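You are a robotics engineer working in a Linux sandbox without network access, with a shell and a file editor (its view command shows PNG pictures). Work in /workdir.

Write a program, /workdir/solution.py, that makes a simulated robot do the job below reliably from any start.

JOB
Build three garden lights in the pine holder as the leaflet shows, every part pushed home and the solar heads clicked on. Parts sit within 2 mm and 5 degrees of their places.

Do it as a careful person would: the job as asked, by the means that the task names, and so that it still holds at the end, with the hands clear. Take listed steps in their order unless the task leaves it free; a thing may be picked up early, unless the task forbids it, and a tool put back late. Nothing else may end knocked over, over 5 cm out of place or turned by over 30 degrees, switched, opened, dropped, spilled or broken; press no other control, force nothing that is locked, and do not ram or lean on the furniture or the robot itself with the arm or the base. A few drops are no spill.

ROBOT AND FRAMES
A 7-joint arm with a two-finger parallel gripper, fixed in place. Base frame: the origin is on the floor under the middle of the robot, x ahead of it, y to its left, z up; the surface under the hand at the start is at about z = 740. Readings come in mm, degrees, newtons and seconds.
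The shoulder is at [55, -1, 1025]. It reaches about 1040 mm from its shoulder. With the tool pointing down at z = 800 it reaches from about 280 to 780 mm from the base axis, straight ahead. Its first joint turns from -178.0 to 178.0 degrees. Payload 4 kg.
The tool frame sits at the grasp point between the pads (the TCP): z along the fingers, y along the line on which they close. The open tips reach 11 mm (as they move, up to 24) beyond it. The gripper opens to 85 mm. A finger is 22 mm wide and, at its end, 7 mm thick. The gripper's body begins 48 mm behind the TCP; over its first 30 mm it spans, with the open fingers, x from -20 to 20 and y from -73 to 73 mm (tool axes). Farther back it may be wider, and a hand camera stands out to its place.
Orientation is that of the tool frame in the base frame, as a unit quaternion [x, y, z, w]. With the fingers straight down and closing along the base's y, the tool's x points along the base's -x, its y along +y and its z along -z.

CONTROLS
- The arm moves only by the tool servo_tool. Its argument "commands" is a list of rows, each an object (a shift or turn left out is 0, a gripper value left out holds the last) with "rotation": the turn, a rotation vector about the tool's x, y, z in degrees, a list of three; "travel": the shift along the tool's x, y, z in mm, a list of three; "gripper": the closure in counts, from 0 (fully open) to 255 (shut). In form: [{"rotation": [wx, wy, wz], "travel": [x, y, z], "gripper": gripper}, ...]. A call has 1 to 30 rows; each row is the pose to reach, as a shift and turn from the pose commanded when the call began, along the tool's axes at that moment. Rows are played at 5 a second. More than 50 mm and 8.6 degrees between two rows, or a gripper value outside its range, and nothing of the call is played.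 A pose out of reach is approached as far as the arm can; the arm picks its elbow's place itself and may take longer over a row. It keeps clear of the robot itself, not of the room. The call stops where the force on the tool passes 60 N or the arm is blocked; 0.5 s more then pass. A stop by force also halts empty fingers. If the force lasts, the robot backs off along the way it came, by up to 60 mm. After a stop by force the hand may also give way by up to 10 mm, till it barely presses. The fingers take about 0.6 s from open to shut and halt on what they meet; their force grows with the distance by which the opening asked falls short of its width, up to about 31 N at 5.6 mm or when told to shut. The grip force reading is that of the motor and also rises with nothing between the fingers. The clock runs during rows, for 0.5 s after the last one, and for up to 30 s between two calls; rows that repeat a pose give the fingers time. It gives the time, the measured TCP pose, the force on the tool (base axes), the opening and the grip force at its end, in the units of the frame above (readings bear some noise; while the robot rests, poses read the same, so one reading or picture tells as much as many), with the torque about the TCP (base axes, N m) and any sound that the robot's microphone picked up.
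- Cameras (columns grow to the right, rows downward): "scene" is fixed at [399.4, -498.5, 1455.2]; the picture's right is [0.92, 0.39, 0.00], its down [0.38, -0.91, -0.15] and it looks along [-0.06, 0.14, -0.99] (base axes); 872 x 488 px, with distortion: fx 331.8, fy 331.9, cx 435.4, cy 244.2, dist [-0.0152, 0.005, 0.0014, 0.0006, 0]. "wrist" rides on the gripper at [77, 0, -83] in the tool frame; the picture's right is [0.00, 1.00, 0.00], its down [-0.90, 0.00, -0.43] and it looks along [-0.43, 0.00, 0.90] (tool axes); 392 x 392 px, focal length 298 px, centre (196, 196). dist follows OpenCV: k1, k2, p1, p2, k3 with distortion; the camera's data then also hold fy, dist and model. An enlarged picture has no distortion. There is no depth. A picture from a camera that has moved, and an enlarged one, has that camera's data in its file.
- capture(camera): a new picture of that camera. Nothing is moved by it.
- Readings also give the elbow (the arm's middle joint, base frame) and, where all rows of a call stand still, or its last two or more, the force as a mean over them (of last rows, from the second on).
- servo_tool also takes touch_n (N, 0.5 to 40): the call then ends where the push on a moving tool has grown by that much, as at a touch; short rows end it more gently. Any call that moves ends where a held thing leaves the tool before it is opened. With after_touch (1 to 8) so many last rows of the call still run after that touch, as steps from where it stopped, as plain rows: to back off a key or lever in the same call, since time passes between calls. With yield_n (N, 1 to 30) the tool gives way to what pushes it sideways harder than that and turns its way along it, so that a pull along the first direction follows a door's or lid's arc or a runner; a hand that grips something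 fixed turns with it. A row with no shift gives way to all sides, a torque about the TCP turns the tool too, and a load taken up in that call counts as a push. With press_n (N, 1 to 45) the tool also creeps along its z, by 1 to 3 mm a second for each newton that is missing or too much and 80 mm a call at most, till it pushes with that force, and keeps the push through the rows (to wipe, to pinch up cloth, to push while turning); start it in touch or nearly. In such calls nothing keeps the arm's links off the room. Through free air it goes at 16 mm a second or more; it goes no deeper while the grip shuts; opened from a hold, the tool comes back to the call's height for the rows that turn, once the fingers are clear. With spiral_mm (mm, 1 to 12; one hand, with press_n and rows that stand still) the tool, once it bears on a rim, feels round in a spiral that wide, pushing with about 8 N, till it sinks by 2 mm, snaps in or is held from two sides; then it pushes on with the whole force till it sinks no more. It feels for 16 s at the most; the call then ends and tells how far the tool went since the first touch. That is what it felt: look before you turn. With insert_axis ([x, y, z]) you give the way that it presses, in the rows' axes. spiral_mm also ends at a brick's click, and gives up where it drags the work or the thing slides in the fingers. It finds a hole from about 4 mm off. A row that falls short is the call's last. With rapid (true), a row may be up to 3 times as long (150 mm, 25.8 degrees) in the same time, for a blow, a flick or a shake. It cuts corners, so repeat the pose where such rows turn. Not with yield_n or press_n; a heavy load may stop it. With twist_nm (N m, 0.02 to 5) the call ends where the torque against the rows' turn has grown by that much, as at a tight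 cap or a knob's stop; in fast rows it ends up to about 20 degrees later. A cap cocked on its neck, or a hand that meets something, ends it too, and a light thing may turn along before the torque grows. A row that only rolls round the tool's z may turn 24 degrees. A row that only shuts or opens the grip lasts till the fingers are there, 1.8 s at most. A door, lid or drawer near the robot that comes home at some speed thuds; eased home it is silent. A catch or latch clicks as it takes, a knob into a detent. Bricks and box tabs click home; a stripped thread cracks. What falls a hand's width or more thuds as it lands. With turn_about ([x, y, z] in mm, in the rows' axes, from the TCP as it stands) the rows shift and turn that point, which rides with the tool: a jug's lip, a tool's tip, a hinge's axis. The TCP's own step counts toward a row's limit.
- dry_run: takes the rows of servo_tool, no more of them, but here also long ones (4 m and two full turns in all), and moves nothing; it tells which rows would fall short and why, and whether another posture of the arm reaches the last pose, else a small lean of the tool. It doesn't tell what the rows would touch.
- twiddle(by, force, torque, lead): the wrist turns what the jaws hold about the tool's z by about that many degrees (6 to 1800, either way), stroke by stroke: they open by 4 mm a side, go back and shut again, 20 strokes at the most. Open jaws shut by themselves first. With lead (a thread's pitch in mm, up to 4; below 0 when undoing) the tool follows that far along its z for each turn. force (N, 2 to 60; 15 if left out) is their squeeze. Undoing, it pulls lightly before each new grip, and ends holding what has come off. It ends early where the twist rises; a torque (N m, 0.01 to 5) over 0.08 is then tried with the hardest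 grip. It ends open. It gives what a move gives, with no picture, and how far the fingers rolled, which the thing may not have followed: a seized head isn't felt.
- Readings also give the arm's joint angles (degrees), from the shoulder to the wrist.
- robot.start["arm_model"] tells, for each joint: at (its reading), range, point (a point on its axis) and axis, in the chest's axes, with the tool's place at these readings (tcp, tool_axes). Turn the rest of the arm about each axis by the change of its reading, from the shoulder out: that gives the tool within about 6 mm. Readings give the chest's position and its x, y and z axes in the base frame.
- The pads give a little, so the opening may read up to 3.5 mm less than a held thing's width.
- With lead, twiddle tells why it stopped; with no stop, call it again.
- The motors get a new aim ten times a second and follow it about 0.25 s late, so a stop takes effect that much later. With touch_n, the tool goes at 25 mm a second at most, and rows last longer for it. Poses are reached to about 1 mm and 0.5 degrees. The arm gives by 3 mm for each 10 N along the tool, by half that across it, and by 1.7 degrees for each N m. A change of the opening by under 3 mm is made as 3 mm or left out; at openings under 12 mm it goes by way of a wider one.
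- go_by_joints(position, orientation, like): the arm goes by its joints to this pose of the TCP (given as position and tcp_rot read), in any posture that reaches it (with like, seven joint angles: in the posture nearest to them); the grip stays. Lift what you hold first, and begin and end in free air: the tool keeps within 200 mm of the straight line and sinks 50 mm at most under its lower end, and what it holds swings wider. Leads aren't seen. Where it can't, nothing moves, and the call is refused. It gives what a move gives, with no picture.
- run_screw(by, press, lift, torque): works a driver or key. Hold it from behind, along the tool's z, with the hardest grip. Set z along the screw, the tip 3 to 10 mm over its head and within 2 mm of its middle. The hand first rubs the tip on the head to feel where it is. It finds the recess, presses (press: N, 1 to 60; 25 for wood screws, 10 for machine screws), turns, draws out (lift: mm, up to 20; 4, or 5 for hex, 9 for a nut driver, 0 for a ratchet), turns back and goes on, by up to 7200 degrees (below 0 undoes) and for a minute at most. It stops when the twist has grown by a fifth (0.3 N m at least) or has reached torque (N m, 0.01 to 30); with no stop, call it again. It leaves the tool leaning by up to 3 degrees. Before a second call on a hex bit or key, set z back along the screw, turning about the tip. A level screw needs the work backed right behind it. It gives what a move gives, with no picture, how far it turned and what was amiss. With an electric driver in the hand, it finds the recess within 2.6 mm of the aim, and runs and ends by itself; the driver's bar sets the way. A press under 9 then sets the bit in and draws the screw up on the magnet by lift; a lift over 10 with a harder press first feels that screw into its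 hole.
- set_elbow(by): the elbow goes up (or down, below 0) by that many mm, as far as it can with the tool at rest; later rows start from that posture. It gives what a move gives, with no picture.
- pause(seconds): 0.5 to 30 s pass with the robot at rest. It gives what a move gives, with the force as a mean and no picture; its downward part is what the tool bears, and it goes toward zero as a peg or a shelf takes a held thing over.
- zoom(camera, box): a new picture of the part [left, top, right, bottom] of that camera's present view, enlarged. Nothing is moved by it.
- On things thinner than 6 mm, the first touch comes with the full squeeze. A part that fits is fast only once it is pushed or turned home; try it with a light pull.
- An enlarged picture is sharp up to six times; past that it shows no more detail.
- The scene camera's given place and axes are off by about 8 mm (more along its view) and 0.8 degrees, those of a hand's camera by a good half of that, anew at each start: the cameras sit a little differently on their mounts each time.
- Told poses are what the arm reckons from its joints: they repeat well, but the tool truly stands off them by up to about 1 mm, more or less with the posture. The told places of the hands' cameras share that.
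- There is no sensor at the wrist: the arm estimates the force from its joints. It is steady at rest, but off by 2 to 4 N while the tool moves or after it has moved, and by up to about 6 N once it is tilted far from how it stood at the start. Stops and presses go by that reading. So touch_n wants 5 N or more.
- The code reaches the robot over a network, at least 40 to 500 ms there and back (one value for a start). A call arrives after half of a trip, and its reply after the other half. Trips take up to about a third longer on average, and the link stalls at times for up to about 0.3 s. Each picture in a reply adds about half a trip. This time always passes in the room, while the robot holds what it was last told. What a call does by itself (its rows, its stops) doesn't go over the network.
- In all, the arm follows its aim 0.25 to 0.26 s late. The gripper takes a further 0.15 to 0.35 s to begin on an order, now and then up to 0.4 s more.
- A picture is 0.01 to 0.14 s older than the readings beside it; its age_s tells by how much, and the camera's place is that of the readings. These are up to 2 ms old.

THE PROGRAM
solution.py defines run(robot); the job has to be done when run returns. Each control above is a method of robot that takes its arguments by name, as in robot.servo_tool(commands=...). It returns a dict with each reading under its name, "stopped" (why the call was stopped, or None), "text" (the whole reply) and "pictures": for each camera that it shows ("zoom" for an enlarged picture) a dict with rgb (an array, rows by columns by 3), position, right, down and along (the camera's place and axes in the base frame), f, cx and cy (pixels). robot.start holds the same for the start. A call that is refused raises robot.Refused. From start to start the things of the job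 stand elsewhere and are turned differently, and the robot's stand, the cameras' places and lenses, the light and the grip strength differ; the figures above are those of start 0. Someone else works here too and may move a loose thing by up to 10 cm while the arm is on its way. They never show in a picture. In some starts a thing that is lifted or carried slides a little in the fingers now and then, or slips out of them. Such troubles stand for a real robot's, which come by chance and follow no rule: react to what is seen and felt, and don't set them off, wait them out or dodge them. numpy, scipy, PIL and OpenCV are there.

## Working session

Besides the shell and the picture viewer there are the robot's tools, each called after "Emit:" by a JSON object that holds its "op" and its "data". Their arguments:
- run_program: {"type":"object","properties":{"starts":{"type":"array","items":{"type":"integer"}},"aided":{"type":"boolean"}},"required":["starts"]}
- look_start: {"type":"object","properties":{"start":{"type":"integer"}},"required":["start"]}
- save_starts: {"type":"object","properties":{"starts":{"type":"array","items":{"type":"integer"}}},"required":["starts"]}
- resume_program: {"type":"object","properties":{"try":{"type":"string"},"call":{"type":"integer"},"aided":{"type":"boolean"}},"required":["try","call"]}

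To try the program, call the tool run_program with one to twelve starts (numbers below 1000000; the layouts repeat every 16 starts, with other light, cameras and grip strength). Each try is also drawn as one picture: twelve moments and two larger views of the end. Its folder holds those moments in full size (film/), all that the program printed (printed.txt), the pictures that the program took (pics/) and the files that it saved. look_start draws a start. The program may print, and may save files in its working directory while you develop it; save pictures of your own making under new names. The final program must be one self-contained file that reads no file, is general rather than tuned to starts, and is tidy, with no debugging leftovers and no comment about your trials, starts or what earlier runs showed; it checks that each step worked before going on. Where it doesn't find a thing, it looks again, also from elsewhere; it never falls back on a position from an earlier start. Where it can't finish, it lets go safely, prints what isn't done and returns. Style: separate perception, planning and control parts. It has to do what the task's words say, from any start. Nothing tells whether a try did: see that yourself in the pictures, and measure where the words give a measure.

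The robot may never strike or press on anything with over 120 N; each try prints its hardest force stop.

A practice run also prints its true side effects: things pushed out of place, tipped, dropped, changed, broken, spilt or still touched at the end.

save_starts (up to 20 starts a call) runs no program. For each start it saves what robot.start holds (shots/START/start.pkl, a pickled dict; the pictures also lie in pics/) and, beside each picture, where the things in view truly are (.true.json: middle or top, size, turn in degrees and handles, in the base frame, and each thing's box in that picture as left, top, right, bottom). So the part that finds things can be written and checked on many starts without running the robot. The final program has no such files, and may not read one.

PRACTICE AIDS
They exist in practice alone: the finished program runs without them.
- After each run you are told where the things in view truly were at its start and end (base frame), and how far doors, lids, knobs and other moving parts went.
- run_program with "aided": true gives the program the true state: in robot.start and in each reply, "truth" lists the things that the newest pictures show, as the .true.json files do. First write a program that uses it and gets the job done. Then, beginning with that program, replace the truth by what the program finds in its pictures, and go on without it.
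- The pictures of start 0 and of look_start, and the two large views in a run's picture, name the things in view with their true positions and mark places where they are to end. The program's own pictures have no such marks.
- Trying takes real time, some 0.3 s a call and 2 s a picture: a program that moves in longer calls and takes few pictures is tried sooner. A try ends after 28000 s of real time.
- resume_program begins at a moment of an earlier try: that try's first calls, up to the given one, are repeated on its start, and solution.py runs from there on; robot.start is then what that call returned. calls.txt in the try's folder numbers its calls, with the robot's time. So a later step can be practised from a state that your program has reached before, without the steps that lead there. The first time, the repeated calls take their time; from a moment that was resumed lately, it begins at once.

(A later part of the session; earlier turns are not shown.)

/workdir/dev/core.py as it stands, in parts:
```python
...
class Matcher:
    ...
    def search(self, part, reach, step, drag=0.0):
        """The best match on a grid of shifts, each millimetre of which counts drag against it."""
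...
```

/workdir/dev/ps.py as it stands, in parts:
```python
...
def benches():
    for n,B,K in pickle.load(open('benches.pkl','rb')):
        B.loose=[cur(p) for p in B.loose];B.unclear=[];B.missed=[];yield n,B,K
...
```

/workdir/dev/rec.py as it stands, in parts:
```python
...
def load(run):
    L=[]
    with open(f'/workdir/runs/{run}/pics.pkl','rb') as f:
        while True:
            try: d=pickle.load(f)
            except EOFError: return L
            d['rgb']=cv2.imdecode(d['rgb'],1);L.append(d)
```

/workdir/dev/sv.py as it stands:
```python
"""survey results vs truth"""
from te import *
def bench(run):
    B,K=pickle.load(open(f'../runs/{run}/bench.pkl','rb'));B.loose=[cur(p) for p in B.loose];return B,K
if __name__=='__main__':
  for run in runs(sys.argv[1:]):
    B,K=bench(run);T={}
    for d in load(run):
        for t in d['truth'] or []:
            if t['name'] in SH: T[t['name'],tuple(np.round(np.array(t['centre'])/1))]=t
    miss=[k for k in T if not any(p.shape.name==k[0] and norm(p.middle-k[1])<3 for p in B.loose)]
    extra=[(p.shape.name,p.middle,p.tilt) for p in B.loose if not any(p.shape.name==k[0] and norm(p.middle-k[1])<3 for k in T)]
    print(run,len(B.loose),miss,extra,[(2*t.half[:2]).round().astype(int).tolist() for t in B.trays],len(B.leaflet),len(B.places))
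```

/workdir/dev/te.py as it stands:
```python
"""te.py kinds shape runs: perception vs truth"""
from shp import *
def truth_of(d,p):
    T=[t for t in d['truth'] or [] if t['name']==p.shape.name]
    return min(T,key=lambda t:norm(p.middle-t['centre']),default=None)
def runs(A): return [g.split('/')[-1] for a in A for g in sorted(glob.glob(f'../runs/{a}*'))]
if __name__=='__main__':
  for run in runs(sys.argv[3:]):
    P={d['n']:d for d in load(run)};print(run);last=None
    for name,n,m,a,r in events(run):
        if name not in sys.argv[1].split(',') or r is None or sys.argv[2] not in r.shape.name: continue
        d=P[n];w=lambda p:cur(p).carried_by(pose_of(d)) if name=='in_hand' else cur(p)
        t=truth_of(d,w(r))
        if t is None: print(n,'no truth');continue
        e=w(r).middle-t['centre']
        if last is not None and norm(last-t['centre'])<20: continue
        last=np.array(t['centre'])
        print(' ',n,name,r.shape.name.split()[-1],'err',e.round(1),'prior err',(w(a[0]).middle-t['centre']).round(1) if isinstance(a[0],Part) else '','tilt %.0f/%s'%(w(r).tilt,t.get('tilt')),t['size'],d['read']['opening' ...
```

Emit:
{"op": "run_program", "data": {"starts": [94,95,96,97,98,99,100,101,102,103,104,105], "aided": true}}

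```text
start 94: the program ran to its end; ended at 1126 s after 784 calls; force stops 0; side effects: none; picture: runs/028_start94/film.png
truly, at the start (base frame, mm): ground spike middle [701.0, 3.0, 773.0], turned -153.0 degrees; steel stem middle [766.0, -122.0, 802.0], turned -153.0 degrees; reflector base middle [481.0, -607.0, 777.0], turned -27.0 degrees; ribbed lens middle [100.0, -615.0, 762.0], turned -120.0 degrees; ground spike middle [639.0, -29.0, 773.0], turned -153.0 degrees; steel stem middle [704.0, -154.0, 802.0], turned -153.0 degrees; reflector base middle [383.0, -315.0, 777.0], turned -32.0 degrees; ribbed lens middle [294.0, -273.0, 762.0], turned 6.0 degrees; ground spike middle [577.0, -62.0, 773.0], turned -153.0 degrees; steel stem middle [641.0, -186.0, 802.0], turned -153.0 degrees; reflector base middle [168.0, -708.0, 777.0], turned -136.0 degrees; ribbed lens middle [224.0, -442.0, 762.0], turned -39.0 degrees; solar head middle [93.0, -442.0, 750.0], turned -28.0 degrees; solar head middle [64.0, -705.0, 750.0], turned 127.0 degrees; solar head middle [176.0, -329.0, 750.0], turned 163.0 degrees; dish block middle [388.0, -606.0, 751.0], turned -157.0 degrees
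truly, at the end (base frame, mm): ground spike middle [349.0, -435.0, 794.0], turned 12.0 degrees; steel stem middle [505.0, -279.0, 870.0], turned -168.0 degrees; reflector base middle [349.0, -435.0, 935.0], turned -27.0 degrees; ribbed lens middle [349.0, -435.0, 963.0], turned -134.0 degrees; ground spike middle [427.0, -357.0, 794.0], turned 66.0 degrees; steel stem middle [349.0, -435.0, 870.0], turned 162.0 degrees; reflector base middle [505.0, -279.0, 935.0], turned -33.0 degrees; ribbed lens middle [505.0, -279.0, 964.0], turned 15.0 degrees; ground spike middle [505.0, -279.0, 794.0], turned 33.0 degrees; steel stem middle [427.0, -357.0, 870.0], turned 178.0 degrees; reflector base middle [428.0, -357.0, 935.0], turned -109.0 degrees; ribbed lens middle [428.0, -357.0, 964.0], turned -28.0 degrees; solar head middle [505.0, -279.0, 990.0], turned 45.0 degrees; solar head middle [350.0, -435.0, 990.0], turned -135.0 degrees; solar head middle [428.0, -357.0, 990.0], turned -135.0 degrees
Setback: the arm was stopped on its way.
Setback: the arm could not rise.
The lights are built.

start 95: the program ran to its end; ended at 1036 s after 696 calls; force stops 0; side effects: none; picture: runs/028_start95/film.png
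truly, at the start (base frame, mm): ground spike middle [400.0, 231.0, 773.0], turned -71.0 degrees; steel stem middle [532.0, 277.0, 802.0], turned -71.0 degrees; reflector base middle [450.0, -459.0, 777.0], turned -55.0 degrees; ribbed lens middle [373.0, -324.0, 762.0], turned -7.0 degrees; ground spike middle [423.0, 165.0, 773.0], turned -71.0 degrees; steel stem middle [556.0, 211.0, 802.0], turned -71.0 degrees; reflector base middle [474.0, -217.0, 777.0], turned 38.0 degrees; ribbed lens middle [377.0, -201.0, 762.0], turned 138.0 degrees; ground spike middle [447.0, 99.0, 773.0], turned -71.0 degrees; steel stem middle [579.0, 145.0, 802.0], turned -71.0 degrees; reflector base middle [729.0, -459.0, 777.0], turned -120.0 degrees; ribbed lens middle [493.0, -297.0, 762.0], turned 79.0 degrees; solar head middle [518.0, -613.0, 750.0], turned -68.0 degrees; solar head middle [648.0, -162.0, 750.0], turned -124.0 degrees; solar head middle [755.0, -346.0, 750.0], turned 47.0 degrees
truly, at the end (base frame, mm): ground spike middle [555.0, -260.0, 794.0], turned -33.0 degrees; steel stem middle [555.0, -260.0, 870.0], turned -144.0 degrees; reflector base middle [555.0, -150.0, 935.0], turned -21.0 degrees; ribbed lens middle [555.0, -150.0, 963.0], turned 26.0 degrees; ground spike middle [555.0, -150.0, 794.0], turned -29.0 degrees; steel stem middle [554.0, -39.0, 870.0], turned -102.0 degrees; reflector base middle [555.0, -39.0, 935.0], turned 25.0 degrees; ribbed lens middle [556.0, -260.0, 963.0], turned 137.0 degrees; ground spike middle [554.0, -39.0, 794.0], turned 12.0 degrees; steel stem middle [555.0, -150.0, 870.0], turned -67.0 degrees; reflector base middle [555.0, -260.0, 935.0], turned -136.0 degrees; ribbed lens middle [555.0, -39.0, 964.0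], turned -171.0 degrees; solar head middle [556.0, -260.0, 990.0], turned -90.0 degrees; solar head middle [555.0, -40.0, 990.0], turned -90.0 degrees; solar head middle [555.0, -150.0, 990.0], turned 91.0 degrees
The lights are built.

start 96: the program ran to its end; ended at 1094 s after 733 calls; force stops 0; side effects: none; picture: runs/028_start96/film.png
truly, at the start (base frame, mm): ground spike middle [599.0, -77.0, 773.0], turned -121.0 degrees; steel stem middle [720.0, -150.0, 802.0], turned -121.0 degrees; reflector base middle [213.0, -381.0, 777.0], turned 116.0 degrees; ribbed lens middle [137.0, -705.0, 762.0], turned 10.0 degrees; ground spike middle [563.0, -137.0, 773.0], turned -121.0 degrees; steel stem middle [684.0, -210.0, 802.0], turned -121.0 degrees; reflector base middle [70.0, -815.0, 777.0], turned -115.0 degrees; ribbed lens middle [314.0, -446.0, 762.0], turned -134.0 degrees; ground spike middle [527.0, -198.0, 773.0], turned -121.0 degrees; steel stem middle [648.0, -270.0, 802.0], turned -121.0 degrees; reflector base middle [425.0, -699.0, 777.0], turned 94.0 degrees; ribbed lens middle [139.0, -522.0, 762.0], turned 150.0 degrees; solar head middle [419.0, -289.0, 750.0], turned -151.0 degrees; solar head middle [-57.0, -720.0, 750.0], turned -79.0 degrees; solar head middle [65.0, -610.0, 750.0], turned 93.0 degrees; parts board middle [611.0, -166.0, 756.0], turned -121.0 degrees
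truly, at the end (base frame, mm): ground spike middle [470.0, -385.0, 794.0], turned -57.0 degrees; steel stem middle [315.0, -542.0, 870.0], turned -180.0 degrees; reflector base middle [470.0, -385.0, 935.0], turned 145.0 degrees; ribbed lens middle [315.0, -541.0, 963.0], turned 43.0 degrees; ground spike middle [392.0, -463.0, 794.0], turned -80.0 degrees; steel stem middle [392.0, -463.0, 870.0], turned 179.0 degrees; reflector base middle [392.0, -463.0, 935.0], turned -70.0 degrees; ribbed lens middle [470.0, -385.0, 963.0], turned 105.0 degrees; ground spike middle [315.0, -542.0, 794.0], turned 124.0 degrees; steel stem middle [470.0, -385.0, 870.0], turned -137.0 degrees; reflector base middle [315.0, -542.0, 935.0], turned 112.0 degrees; ribbed lens middle [392.0, -463.0, 963.0], turned 165.0 degrees; solar head middle [470.0, -385.0, 990.0], turned -135.0 degrees; solar head middle [315.0, -541.0, 990.0], turned 45.0 degrees; solar head middle [392.0, -463.0, 990.0], turned 45.0 degrees
The lights are built.

start 97: the program ran to its end; ended at 1354 s after 730 calls; force stops 0; side effects: none; picture: runs/028_start97/film.png
truly, at the start (base frame, mm): ground spike middle [61.0, 590.0, 773.0], turned -53.0 degrees; steel stem middle [173.0, 674.0, 802.0], turned -53.0 degrees; reflector base middle [406.0, 143.0, 777.0], turned -137.0 degrees; ribbed lens middle [232.0, 362.0, 762.0], turned -101.0 degrees; ground spike middle [102.0, 534.0, 773.0], turned -53.0 degrees; steel stem middle [215.0, 618.0, 802.0], turned -53.0 degrees; reflector base middle [642.0, 442.0, 777.0], turned -42.0 degrees; ribbed lens middle [475.0, 187.0, 762.0], turned -81.0 degrees; ground spike middle [144.0, 478.0, 773.0], turned -53.0 degrees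; steel stem middle [257.0, 562.0, 802.0], turned -53.0 degrees; reflector base middle [887.0, 146.0, 777.0], turned 25.0 degrees; ribbed lens middle [654.0, -93.0, 762.0], turned -54.0 degrees; solar head middle [527.0, 73.0, 750.0], turned 0.0 degrees; solar head middle [396.0, 286.0, 750.0], turned 115.0 degrees; solar head middle [701.0, -8.0, 750.0], turned 107.0 degrees; dish block middle [686.0, 163.0, 751.0], turned -45.0 degrees
truly, at the end (base frame, mm): ground spike middle [505.0, 279.0, 794.0], turned 97.0 degrees; steel stem middle [350.0, 435.0, 870.0], turned -73.0 degrees; reflector base middle [350.0, 435.0, 935.0], turned -94.0 degrees; ribbed lens middle [428.0, 357.0, 963.0], turned -119.0 degrees; ground spike middle [427.0, 357.0, 794.0], turned 96.0 degrees; steel stem middle [505.0, 279.0, 870.0], turned -105.0 degrees; reflector base middle [427.0, 357.0, 935.0], turned -29.0 degrees; ribbed lens middle [350.0, 435.0, 963.0], turned 52.0 degrees; steel stem middle [427.0, 357.0, 870.0], turned -89.0 degrees; reflector base middle [505.0, 279.0, 935.0], turned 51.0 degrees; ribbed lens middle [505.0, 279.0, 963.0], turned -13.0 degrees; solar head middle [505.0, 279.0, 990.0], turned -45.0 degrees; solar head middle [350.0, 435.0, 990.0], turned 135.0 degrees; solar head middle [428.0, 357.0, 990.0], turned 135.0 degrees
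The lights are built.

start 98: the program ran to its end; ended at 1167 s after 779 calls; force stops 0; side effects: none; picture: runs/028_start98/film.png
truly, at the start (base frame, mm): ground spike middle [515.0, -60.0, 773.0], turned -122.0 degrees; steel stem middle [635.0, -134.0, 802.0], turned -122.0 degrees; reflector base middle [169.0, -534.0, 777.0], turned 80.0 degrees; ribbed lens middle [191.0, -318.0, 762.0], turned 32.0 degrees; ground spike middle [479.0, -119.0, 773.0], turned -122.0 degrees; steel stem middle [598.0, -193.0, 802.0], turned -122.0 degrees; reflector base middle [409.0, -657.0, 777.0], turned -66.0 degrees; ribbed lens middle [99.0, -414.0, 762.0], turned 20.0 degrees; ground spike middle [442.0, -179.0, 773.0], turned -122.0 degrees; steel stem middle [561.0, -253.0, 802.0], turned -122.0 degrees; reflector base middle [238.0, -716.0, 777.0], turned 109.0 degrees; ribbed lens middle [-82.0, -606.0, 762.0], turned 149.0 degrees; solar head middle [264.0, -370.0, 750.0], turned -145.0 degrees; solar head middle [33.0, -504.0, 750.0], turned 159.0 degrees; solar head middle [-90.0, -718.0, 750.0], turned -26.0 degrees; dish block middle [127.0, -721.0, 751.0], turned -135.0 degrees
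truly, at the end (base frame, mm): ground spike middle [244.0, -541.0, 794.0], turned 122.0 degrees; steel stem middle [244.0, -541.0, 870.0], turned 162.0 degrees; reflector base middle [399.0, -386.0, 935.0], turned -116.0 degrees; ribbed lens middle [244.0, -541.0, 964.0], turned 31.0 degrees; ground spike middle [399.0, -386.0, 794.0], turned 11.0 degrees; steel stem middle [321.0, -463.0, 870.0], turned 176.0 degrees; reflector base middle [244.0, -541.0, 935.0], turned -82.0 degrees; ribbed lens middle [321.0, -463.0, 963.0], turned 46.0 degrees; ground spike middle [321.0, -463.0, 794.0], turned -86.0 degrees; steel stem middle [399.0, -386.0, 870.0], turned -138.0 degrees; reflector base middle [321.0, -463.0, 935.0], turned 122.0 degrees; ribbed lens middle [399.0, -386.0, 963.0], turned -151.0 degrees; solar head middle [400.0, -386.0, 990.0], turned 45.0 degrees; solar head middle [321.0, -463.0, 990.0], turned -135.0 degrees; solar head middle [244.0, -541.0, 990.0], turned 45.0 degrees
Setback: the arm was stopped on its way.
Setback: the arm could not rise.
The lights are built.

start 99: the program ran to its end; ended at 1130 s after 739 calls; force stops 0; side effects: none; picture: runs/028_start99/film.png
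truly, at the start (base frame, mm): ground spike middle [665.0, -54.0, 773.0], turned -130.0 degrees; steel stem middle [773.0, -143.0, 802.0], turned -130.0 degrees; reflector base middle [306.0, -323.0, 777.0], turned -126.0 degrees; ribbed lens middle [271.0, -460.0, 762.0], turned -127.0 degrees; ground spike middle [620.0, -108.0, 773.0], turned -130.0 degrees; steel stem middle [729.0, -197.0, 802.0], turned -130.0 degrees; reflector base middle [297.0, -784.0, 777.0], turned 73.0 degrees; ribbed lens middle [179.0, -431.0, 762.0], turned -133.0 degrees; ground spike middle [576.0, -162.0, 773.0], turned -130.0 degrees; steel stem middle [684.0, -251.0, 802.0], turned -130.0 degrees; reflector base middle [244.0, -570.0, 777.0], turned 133.0 degrees; ribbed lens middle [113.0, -608.0, 762.0], turned 13.0 degrees; solar head middle [549.0, -541.0, 750.0], turned 11.0 degrees; solar head middle [455.0, -589.0, 750.0], turned -29.0 degrees; solar head middle [62.0, -703.0, 750.0], turned 170.0 degrees; parts board middle [663.0, -143.0, 756.0], turned -130.0 degrees
truly, at the end (base frame, mm): ground spike middle [505.0, -350.0, 794.0], turned 84.0 degrees; steel stem middle [505.0, -350.0, 870.0], turned -160.0 degrees; reflector base middle [506.0, -350.0, 935.0], turned -108.0 degrees; ribbed lens middle [506.0, -350.0, 963.0], turned 37.0 degrees; ground spike middle [427.0, -428.0, 794.0], turned 10.0 degrees; steel stem middle [427.0, -428.0, 870.0], turned -159.0 degrees; reflector base middle [351.0, -505.0, 935.0], turned 103.0 degrees; ribbed lens middle [427.0, -428.0, 963.0], turned -103.0 degrees; ground spike middle [351.0, -505.0, 794.0], turned -75.0 degrees; steel stem middle [351.0, -505.0, 870.0], turned -171.0 degrees; reflector base middle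 [427.0, -428.0, 935.0], turned 147.0 degrees; ribbed lens middle [351.0, -505.0, 963.0], turned 44.0 degrees; solar head middle [427.0, -428.0, 990.0], turned 45.0 degrees; solar head middle [351.0, -505.0, 990.0], turned 46.0 degrees; solar head middle [506.0, -350.0, 990.0], turned -135.0 degrees
Setback: the arm could not rise.
The lights are built.

start 100: the program ran to its end; ended at 36 s after 48 calls; force stops 0; side effects: none; picture: runs/028_start100/film.png
truly, at the start (base frame, mm): ground spike middle [86.0, 615.0, 773.0], turned -33.0 degrees; steel stem middle [162.0, 732.0, 802.0], turned -33.0 degrees; reflector base middle [615.0, 521.0, 777.0], turned 133.0 degrees; ribbed lens middle [440.0, 318.0, 762.0], turned 176.0 degrees; ground spike middle [144.0, 576.0, 773.0], turned -33.0 degrees; steel stem middle [221.0, 694.0, 802.0], turned -33.0 degrees; reflector base middle [566.0, 213.0, 777.0], turned 133.0 degrees; ribbed lens middle [425.0, 159.0, 762.0], turned 136.0 degrees; ground spike middle [203.0, 538.0, 773.0], turned -33.0 degrees; steel stem middle [279.0, 656.0, 802.0], turned -33.0 degrees; reflector base middle [504.0, 104.0, 777.0], turned 10.0 degrees; ribbed lens middle [811.0, 48.0, 762.0], turned 58.0 degrees; solar head middle [515.0, 438.0, 750.0], turned 8.0 degrees; solar head middle [628.0, 81.0, 750.0], turned 103.0 degrees; solar head middle [666.0, -54.0, 750.0], turned 159.0 degrees; parts board middle [174.0, 623.0, 756.0], turned -33.0 degrees
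truly, at the end (base frame, mm): ground spike middle [86.0, 615.0, 773.0], turned -33.0 degrees; steel stem middle [162.0, 732.0, 802.0], turned -33.0 degrees; reflector base middle [615.0, 521.0, 777.0], turned 133.0 degrees; ribbed lens middle [440.0, 318.0, 762.0], turned 176.0 degrees; ground spike middle [144.0, 576.0, 773.0], turned -33.0 degrees; steel stem middle [221.0, 694.0, 802.0], turned -33.0 degrees; reflector base middle [566.0, 213.0, 777.0], turned 133.0 degrees; ribbed lens middle [425.0, 159.0, 762.0], turned 136.0 degrees; ground spike middle [203.0, 538.0, 773.0], turned -33.0 degrees; steel stem middle [279.0, 656.0, 802.0], turned -33.0 degrees; reflector base middle [504.0, 104.0, 777.0], turned 10.0 degrees; ribbed lens middle [811.0, 48.0, 762.0], turned 58.0 degrees; solar head middle [515.0, 438.0, 750.0], turned 8.0 degrees; solar head middle [628.0, 81.0, 750.0], turned 103.0 degrees; parts board middle [174.0, 623.0, 756.0], turned -33.0 degrees
Setback: the arm was stopped on its way.
Setback: the arm was stopped on its way.
Setback: the arm was stopped on its way.
Setback: the arm was stopped on its way.
Setback: the arm was stopped on its way.
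Setback: the arm was stopped on its way.
Setback: the arm was stopped on its way.
Setback: the arm was stopped on its way.
Setback: the arm was stopped on its way.
Setback: the arm was stopped on its way.
Not done: the hand is not clear of the work.
Not done: the ground spike of light 1, the steel stem of light 1, the reflector base of light 1, the ribbed lens of light 1, the solar head of light 1, the ground spike of light 2, the steel stem of light 2, the reflector base of light 2, the ribbed lens of light 2, the solar head of light 2, the ground spike of light 3, the steel stem of light 3, the reflector base of light 3, the ribbed lens of light 3, the solar head of light 3.

start 101: the program ran to its end; ended at 1234 s after 771 calls; force stops 0; side effects: none; picture: runs/028_start101/film.png
truly, at the start (base frame, mm): ground spike middle [504.0, 363.0, 773.0], turned -91.0 degrees; steel stem middle [644.0, 360.0, 802.0], turned -91.0 degrees; reflector base middle [824.0, -370.0, 777.0], turned 107.0 degrees; ribbed lens middle [424.0, -227.0, 762.0], turned -75.0 degrees; ground spike middle [502.0, 293.0, 773.0], turned -91.0 degrees; steel stem middle [642.0, 290.0, 802.0], turned -91.0 degrees; reflector base middle [663.0, -121.0, 777.0], turned 126.0 degrees; ribbed lens middle [549.0, -91.0, 762.0], turned 11.0 degrees; ground spike middle [500.0, 223.0, 773.0], turned -91.0 degrees; steel stem middle [641.0, 220.0, 802.0], turned -91.0 degrees; reflector base middle [564.0, -322.0, 777.0], turned 12.0 degrees; ribbed lens middle [543.0, -205.0, 762.0], turned -166.0 degrees; solar head middle [423.0, -426.0, 750.0], turned -134.0 degrees; solar head middle [543.0, -527.0, 750.0], turned 91.0 degrees; solar head middle [447.0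, -107.0, 750.0], turned 64.0 degrees; leaflet middle [811.0, 181.0, 873.0], turned -91.0 degrees
truly, at the end (base frame, mm): ground spike middle [606.0, -160.0, 794.0], turned 85.0 degrees; steel stem middle [605.0, 61.0, 870.0], turned -121.0 degrees; reflector base middle [605.0, -161.0, 935.0], turned 136.0 degrees; ribbed lens middle [605.0, -161.0, 964.0], turned -60.0 degrees; ground spike middle [606.0, -50.0, 794.0], turned 56.0 degrees; steel stem middle [606.0, -160.0, 870.0], turned -138.0 degrees; reflector base middle [605.0, 61.0, 935.0], turned 113.0 degrees; ribbed lens middle [605.0, 61.0, 963.0], turned 12.0 degrees; ground spike middle [605.0, 61.0, 794.0], turned 128.0 degrees; steel stem middle [606.0, -50.0, 870.0], turned -105.0 degrees; reflector base middle [606.0, -50.0, 935.0], turned 42.0 degrees; ribbed lens middle [606.0, -50.0, 963.0], turned -75.0 degrees; solar head middle [606.0, -50.0, 990.0], turned -90.0 degrees; solar head middle [605.0, -161.0, 990.0], turned 90.0 degrees; solar head middle [605.0, 61.0, 990.0], turned 90.0 degrees
Setback: the solar head is not between the fingers.
The lights are built.

start 102: the program ran to its end; ended at 1062 s after 739 calls; force stops 0; side effects: none; picture: runs/028_start102/film.png
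truly, at the start (base frame, mm): ground spike middle [66.0, 584.0, 773.0], turned -16.0 degrees; steel stem middle [104.0, 720.0, 802.0], turned -16.0 degrees; reflector base middle [558.0, 102.0, 777.0], turned -132.0 degrees; ribbed lens middle [517.0, 217.0, 762.0], turned 145.0 degrees; ground spike middle [134.0, 565.0, 773.0], turned -16.0 degrees; steel stem middle [171.0, 701.0, 802.0], turned -16.0 degrees; reflector base middle [436.0, 336.0, 777.0], turned 37.0 degrees; ribbed lens middle [506.0, 50.0, 762.0], turned -35.0 degrees; ground spike middle [201.0, 547.0, 773.0], turned -16.0 degrees; steel stem middle [239.0, 682.0, 802.0], turned -16.0 degrees; reflector base middle [579.0, 11.0, 777.0], turned -144.0 degrees; ribbed lens middle [881.0, 191.0, 762.0], turned 139.0 degrees; solar head middle [655.0, 482.0, 750.0], turned 141.0 degrees; solar head middle [310.0, 326.0, 750.0], turned 175.0 degrees; solar head middle [702.0, -81.0, 750.0], turned 116.0 degrees; dish block middle [686.0, 233.0, 751.0], turned -45.0 degrees
truly, at the end (base frame, mm): ground spike middle [350.0, 505.0, 794.0], turned 50.0 degrees; steel stem middle [350.0, 505.0, 870.0], turned -45.0 degrees; reflector base middle [506.0, 350.0, 935.0], turned -103.0 degrees; ribbed lens middle [351.0, 506.0, 963.0], turned 175.0 degrees; steel stem middle [427.0, 427.0, 870.0], turned -60.0 degrees; reflector base middle [351.0, 505.0, 935.0], turned 51.0 degrees; ribbed lens middle [428.0, 428.0, 964.0], turned 10.0 degrees; ground spike middle [506.0, 349.0, 794.0], turned -136.0 degrees; steel stem middle [506.0, 349.0, 870.0], turned -61.0 degrees; reflector base middle [428.0, 428.0, 935.0], turned -68.0 degrees; ribbed lens middle [506.0, 350.0, 963.0], turned 169.0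 degrees; solar head middle [428.0, 428.0, 990.0], turned 135.0 degrees; solar head middle [506.0, 350.0, 990.0], turned 135.0 degrees; solar head middle [351.0, 506.0, 990.0], turned 135.0 degrees
The lights are built.

start 103: the program ran to its end; ended at 1140 s after 778 calls; force stops 0; side effects: none; picture: runs/028_start103/film.png
truly, at the start (base frame, mm): ground spike middle [552.0, -194.0, 773.0], turned -124.0 degrees; steel stem middle [669.0, -271.0, 802.0], turned -124.0 degrees; reflector base middle [33.0, -841.0, 777.0], turned -105.0 degrees; ribbed lens middle [275.0, -410.0, 762.0], turned 161.0 degrees; ground spike middle [513.0, -252.0, 773.0], turned -124.0 degrees; steel stem middle [631.0, -330.0, 802.0], turned -124.0 degrees; reflector base middle [338.0, -672.0, 777.0], turned 21.0 degrees; ribbed lens middle [171.0, -625.0, 762.0], turned -165.0 degrees; ground spike middle [475.0, -310.0, 773.0], turned -124.0 degrees; steel stem middle [592.0, -388.0, 802.0], turned -124.0 degrees; reflector base middle [376.0, -863.0, 777.0], turned -92.0 degrees; ribbed lens middle [188.0, -449.0, 762.0], turned 114.0 degrees; solar head middle [68.0, -648.0, 750.0], turned 38.0 degrees; solar head middle [131.0, -705.0, 750.0], turned 134.0 degrees; solar head middle [-45.0, -733.0, 750.0], turned 179.0 degrees; parts board middle [560.0, -283.0, 756.0], turned -124.0 degrees
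truly, at the end (base frame, mm): ground spike middle [393.0, -533.0, 794.0], turned -38.0 degrees; steel stem middle [393.0, -533.0, 870.0], turned 176.0 degrees; reflector base middle [470.0, -455.0, 935.0], turned -57.0 degrees; ribbed lens middle [393.0, -533.0, 963.0], turned 164.0 degrees; ground spike middle [315.0, -612.0, 794.0], turned 103.0 degrees; steel stem middle [470.0, -455.0, 870.0], turned -136.0 degrees; reflector base middle [315.0, -612.0, 935.0], turned 37.0 degrees; ribbed lens middle [315.0, -612.0, 963.0], turned -151.0 degrees; ground spike middle [470.0, -455.0, 794.0], turned 125.0 degrees; steel stem middle [315.0, -612.0, 870.0], turned -167.0 degrees; reflector base middle [393.0, -533.0, 935.0], turned -60.0 degrees; ribbed lens middle [471.0, -455.0, 963.0], turned 148.0 degrees; solar head middle [471.0, -455.0, 990.0], turned 45.0 degrees; solar head middle [393.0, -533.0, 990.0], turned -134.0 degrees; solar head middle [315.0, -612.0, 990.0], turned -135.0 degrees
The lights are built.

start 104: the program ran to its end; ended at 1290 s after 803 calls; force stops 0; side effects: none; picture: runs/028_start104/film.png
truly, at the start (base frame, mm): ground spike middle [546.0, -98.0, 773.0], turned -119.0 degrees; steel stem middle [668.0, -167.0, 802.0], turned -119.0 degrees; reflector base middle [351.0, -289.0, 777.0], turned 68.0 degrees; ribbed lens middle [494.0, -534.0, 762.0], turned -141.0 degrees; ground spike middle [511.0, -159.0, 773.0], turned -119.0 degrees; steel stem middle [634.0, -228.0, 802.0], turned -119.0 degrees; reflector base middle [97.0, -838.0, 777.0], turned 38.0 degrees; ribbed lens middle [236.0, -328.0, 762.0], turned -70.0 degrees; ground spike middle [477.0, -220.0, 773.0], turned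 -119.0 degrees; steel stem middle [600.0, -289.0, 802.0], turned -119.0 degrees; reflector base middle [213.0, -777.0, 764.0], turned 118.0 degrees; ribbed lens middle [492.0, -743.0, 762.0], turned 154.0 degrees; solar head middle [257.0, -439.0, 750.0], turned 37.0 degrees; solar head middle [76.0, -620.0, 750.0], turned -119.0 degrees; solar head middle [-33.0, -747.0, 750.0], turned -61.0 degrees; parts board middle [560.0, -186.0, 756.0], turned -119.0 degrees
truly, at the end (base frame, mm): ground spike middle [427.0, -428.0, 794.0], turned -51.0 degrees; steel stem middle [350.0, -505.0, 870.0], turned -178.0 degrees; reflector base middle [506.0, -349.0, 935.0], turned 67.0 degrees; ribbed lens middle [427.0, -428.0, 963.0], turned -144.0 degrees; ground spike middle [350.0, -505.0, 794.0], turned 109.0 degrees; steel stem middle [427.0, -428.0, 870.0], turned -165.0 degrees; reflector base middle [427.0, -428.0, 935.0], turned 85.0 degrees; ribbed lens middle [506.0, -350.0, 963.0], turned -59.0 degrees; ground spike middle [505.0, -349.0, 794.0], turned -12.0 degrees; steel stem middle [505.0, -349.0, 870.0], turned -135.0 degrees; reflector base middle [350.0, -505.0, 935.0], turned -41.0 degrees; ribbed lens middle [350.0, -505.0, 963.0], turned 155.0 degrees; solar head middle [428.0, -428.0, 990.0], turned 45.0 degrees; solar head middle [506.0, -350.0, 990.0], turned -135.0 degrees; solar head middle [350.0, -505.0, 990.0], turned 44.0 degrees
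Setback: the reflector base is not where it was.
Setback: the arm could not rise.
The lights are built.

start 105: the program ran to its end; ended at 1053 s after 706 calls; force stops 0; side effects: none; picture: runs/028_start105/film.png
truly, at the start (base frame, mm): ground spike middle [703.0, -22.0, 773.0], turned -132.0 degrees; steel stem middle [807.0, -117.0, 802.0], turned -132.0 degrees; reflector base middle [381.0, -693.0, 777.0], turned -74.0 degrees; ribbed lens middle [428.0, -554.0, 762.0], turned 45.0 degrees; ground spike middle [656.0, -74.0, 773.0], turned -132.0 degrees; steel stem middle [760.0, -168.0, 802.0], turned -132.0 degrees; reflector base middle [25.0, -676.0, 777.0], turned -122.0 degrees; ribbed lens middle [101.0, -482.0, 762.0], turned 17.0 degrees; ground spike middle [609.0, -126.0, 773.0], turned -132.0 degrees; steel stem middle [713.0, -220.0, 802.0], turned -132.0 degrees; reflector base middle [279.0, -438.0, 777.0], turned 2.0 degrees; ribbed lens middle [118.0, -729.0, 762.0], turned 133.0 degrees; solar head middle [359.0, -262.0, 750.0], turned 86.0 degrees; solar head middle [487.0, -471.0, 750.0], turned -8.0 degrees; solar head middle [207.0, -497.0, 750.0], turned -130.0 degrees
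truly, at the end (base frame, mm): ground spike middle [385.0, -470.0, 794.0], turned 61.0 degrees; steel stem middle [541.0, -314.0, 870.0], turned -146.0 degrees; reflector base middle [385.0, -470.0, 935.0], turned -60.0 degrees; ribbed lens middle [541.0, -314.0, 963.0], turned 45.0 degrees; ground spike middle [463.0, -392.0, 794.0], turned 34.0 degrees; steel stem middle [463.0, -392.0, 870.0], turned -161.0 degrees; reflector base middle [541.0, -314.0, 935.0], turned -62.0 degrees; ribbed lens middle [463.0, -392.0, 963.0], turned 61.0 degrees; ground spike middle [541.0, -314.0, 794.0], turned 48.0 degrees; steel stem middle [385.0, -470.0, 870.0], turned -176.0 degrees; reflector base middle [463.0, -392.0, 935.0], turned 18.0 degrees; ribbed lens middle [385.0, -470.0, 964.0], turned 177.0 degrees; solar head middle [385.0, -470.0, 990.0], turned 45.0 degrees; solar head middle [541.0, -314.0, 990.0], turned -135.0 degrees; solar head middle [463.0, -392.0, 990.0], turned -135.0 degrees
The lights are built.
```

```bash
cd /workdir/dev; head -24 ../runs/028_start100/log.txt | cut -c1-330; cat rf.py | head -30
```

```text
>> find_bench 
#2 go_by_ t 3.3 [72.1, 403.5, 1106.1] F [1.6, 0.6, 1.2] o 85.1 g 0.0 q [89, 9, 1, 85, 0, 81, 66] the arm was blocked (arm near the robot's body); the command {'stops so far': 1}
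#3 go_by_joints {'position': [27.9, 539.03, 1170.0], 'like': [93.43, 9.69, 0.0, 80.57, 0.0, 59.74, 0.0], 'orientation': [0.66, 0.7, 0.18, -0.19]} REFUSED it found no way there; nothing moved
#4 go_by_joints {'position': [27.9, 539.03, 1170.0], 'like': [83.83, 9.69, -12.0, 80.57, -0.0, 59.74, 0.0], 'orientation': [0.66, 0.7, 0.18, -0.19]} REFUSED it found no way there; nothing moved
#5 go_by_ t 4.7 [71.7, 408.5, 1107.5] F [0.2, -0.5, 0.6] o 85.1 g 0.1 q [89, 9, 1, 85, 0, 80, 63] the arm was blocked (arm near the robot's body); the command {'stops so far': 2}
!! find_bench the arm was stopped on its way
>> recover 
#6 pause secon=0.5 t 5.8 [71.7, 408.5, 1107.5] F [0.2, -0.5, 0.6] o 85.1 g 0.1 q [89, 9, 1, 85, 0, 80, 63]  {'stops so far': 2}
>> find_bench 
#8 go_by_ t 8.2 [72.3, 420.0, 1116.8] F [1.9, 0.7, 1.6] o 85.1 g 0.1 q [90, 10, 2, 83, 0, 80, 54] the arm was blocked (arm near the robot's body); the command {'stops so far': 3}
#9 go_by_joints {'position': [27.11, 538.98, 1170.0], 'like': [93.51, 9.69, 0.0, 80.57, 0.0, 59.74, 0.0], 'orientation': [0.66, 0.7, 0.18, -0.19]} REFUSED it found no way there; nothing moved
#10 go_by_joints {'position': [27.11, 538.98, 1170.0], 'like': [83.91, 9.69, -12.0, 80.57, -0.0, 59.74, 0.0], 'orientation': [0.66, 0.7, 0.18, -0.19]} REFUSED it found no way there; nothing moved
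#11 go_by_ t 9.4 [71.4, 422.5, 1116.3] F [0.9, -0.6, 0.8] o 85.1 g 0.1 q [90, 10, 2, 83, 0, 80, 53] the arm was blocked (arm near the robot's body); the command {'stops so far': 4}
!! find_bench the arm was stopped on its way
>> recover 
#12 pause secon=0.5 t 10.4 [71.4, 422.5, 1116.5] F [0.9, -0.6, 0.8] o 85.1 g 0.1 q [90, 10, 2, 83, 0, 80, 53]  {'stops so far': 4}
>> find_bench 
#14 go_by_ t 12.9 [72.1, 435.7, 1128.8] F [1.6, 0.4, 1.0] o 85.1 g 0.0 q [90, 10, 2, 81, 0, 80, 41] the arm was blocked (forearm on the robot's body); the comma {'the forearm leant on something, up to 55 N': '', 'hardest press of base, trunk or arm so far': '54 N', 'stops so far': 5}
#15 go_by_joints {'position': [26.72, 538.96, 1170.0], 'like': [93.55, 9.69, 0.0, 80.57, 0.0, 59.74, 0.0], 'orientation': [0.66, 0.7, 0.18, -0.19]} REFUSED it found no way there; nothing moved
#16 go_by_ t 14.0 [71.2, 437.8, 1129.0] F [1.5, 0.8, 1.2] o 85.1 g 0.0 q [90, 10, 2, 81, 0, 80, 40] the arm was blocked (forearm on the robot's body); the comma {'the forearm leant on something, up to 34 N': '', 'hardest press of base, trunk or arm so far': '54 N', 'stops so far': 6}
!! find_bench the arm was stopped on its way
>> recover 
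#17 pause secon=0.5 t 15.1 [71.2, 437.8, 1129.1] F [1.5, 0.7, 1.2] o 85.1 g 0.1 q [90, 10, 2, 81, 0, 80, 40]  {'the forearm leant on something, up to 17 N': '', 'hardest press of base, trunk or arm so far': '54 N', 'stops so far': 6}
>> find_bench 
"""refusals and odd postures"""
import re,glob,sys,numpy as np
for g in [x for a in sys.argv[1:] for x in sorted(glob.glob(f'../runs/{a}*/log.txt'))]:
    prev=None;pend=None;mx=np.zeros(7)
    for l in open(g):
        if 'REFUSED' in l:
            like=eval(re.search(r"'like': (\[[^]]*\])",l).group(1));pend=(l.split()[0],po,prev,[int(round(x)) for x in like],l.split('REFUSED')[1][:14]);continue
        m=re.search(r' t ([0-9.]+) .* o ([0-9.]+) g ([0-9.]+) q (\[[^]]*\])',l)
        if not m: continue
        q=eval(m.group(4));mx=np.maximum(mx,np.abs(q))
        if pend: print(g.split('/')[2],*[str(x).replace(' ','') for x in pend],'got',str(q).replace(' ',''));pend=None
        prev,po=q,float(m.group(2))
    if mx[2]>25 or mx[4]>85: print('   ',g.split('/')[2],'max',mx)
```

View /workdir/runs/028_start100/film.png

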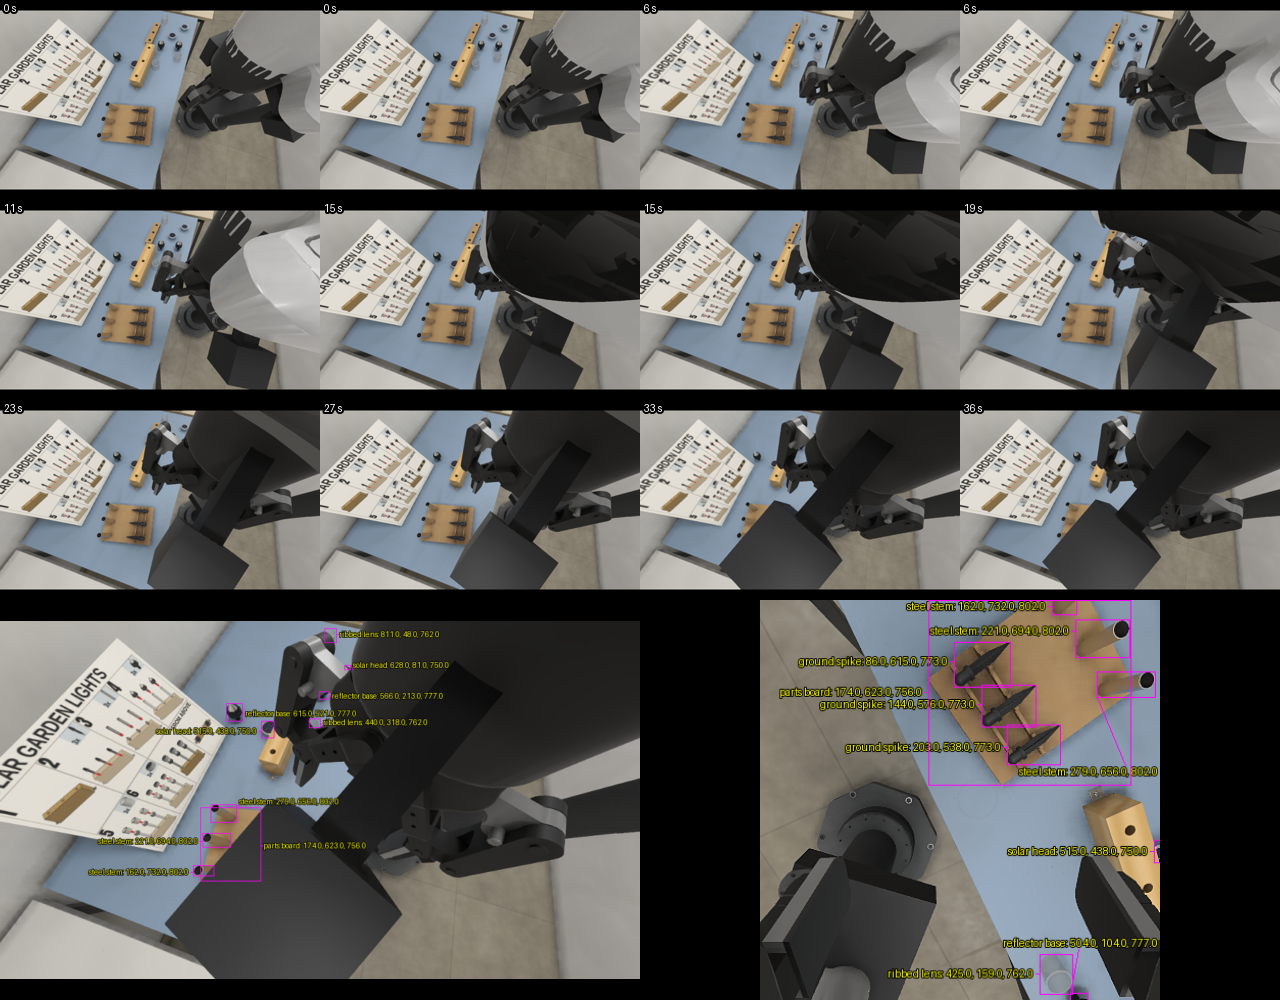

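```bash
cd /workdir/dev; cat > sc.py <<'E'
from te import *
import json,re,os
from ps import benches
K=next(benches())[2];np.set_printoptions(precision=2,suppress=True,linewidth=200)
C={}
for f in glob.glob('../runs/*/pics/*scene*.json')+glob.glob('../shots/*/pics/*scene.json'):
    if 'true' in f: continue
    n=int(re.search(r'(?:start|shots/)(\d+)',f).group(1))
    if n not in C: C[n]=json.load(open(f))
if __name__=='__main__':
  print(len(C),C[100])
  for L in range(16):
    A=np.array([C[n]['position'] for n in C if n%16==L]);d=A-K.shoulder;r=norm(d[:,:2],axis=1);b=np.degrees(np.arctan2(d[:,1],d[:,0]))
    print(L,len(A),'r %d..%d  bearing %d..%d  z %d..%d'%(r.min(),r.max(),b.min(),b.max(),A[:,2].min(),A[:,2].max()))
E
python3 sc.py; grep -l "robot's body\|leant" ../runs/*/log.txt; python3 rf.py 01 02 | grep -v start100 | awk '$3>80' | cut -c1-150 | head -30
```

```text
88 {'position': [53.0, 498.5, 1295.7], 'right': [-0.4606, -0.8876, 0.0], 'down': [-0.8387, 0.4352, -0.3275], 'along': [0.2906, -0.1508, -0.9449], 'f': 266.9, 'cx': 435.4, 'cy': 244.2, 'fy': 267.0, 'dist': [-0.0152, 0.005, 0.0014, 0.0006, 0], 'model': 'radial', 'age_s': 0.099}
0 6 r 527..730  bearing -90..-55  z 1295..1456
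1 5 r 520..729  bearing -71..-55  z 1302..1461
2 5 r 498..728  bearing -91..55  z 1295..1459
3 5 r 496..527  bearing -90..-71  z 1295..1456
4 5 r 498..730  bearing -54..90  z 1295..1455
5 6 r 493..727  bearing -90..90  z 1298..1458
6 6 r 515..647  bearing -72..90  z 1299..1459
7 6 r 498..732  bearing -90..-62  z 1295..1456
8 6 r 524..729  bearing -90..55  z 1299..1456
9 6 r 502..730  bearing -90..-62  z 1295..1457
10 5 r 525..727  bearing -71..75  z 1296..1459
11 5 r 497..665  bearing -91..90  z 1299..1459
12 5 r 496..727  bearing -90..-62  z 1298..1459
13 6 r 601..730  bearing -90..-55  z 1296..1455
14 6 r 515..730  bearing -62..72  z 1299..1462
15 5 r 523..733  bearing -71..-55  z 1297..1458
../runs/028_start100/log.txtTraceback (most recent call last):
  File "/workdir/dev/rf.py", line 7, in <module>
    like=eval(re.search(r"'like': (\[[^]]*\])",l).group(1));pend=(l.split()[0],po,prev,[int(round(x)) for x in like],l.split('REFUSED')[1][:14]);continue
              ^^^^^^^^^^^^^^^^^^^^^^^^^^^^^^^^^^^^^^^^^
AttributeError: 'NoneType' object has no attribute 'group'
```

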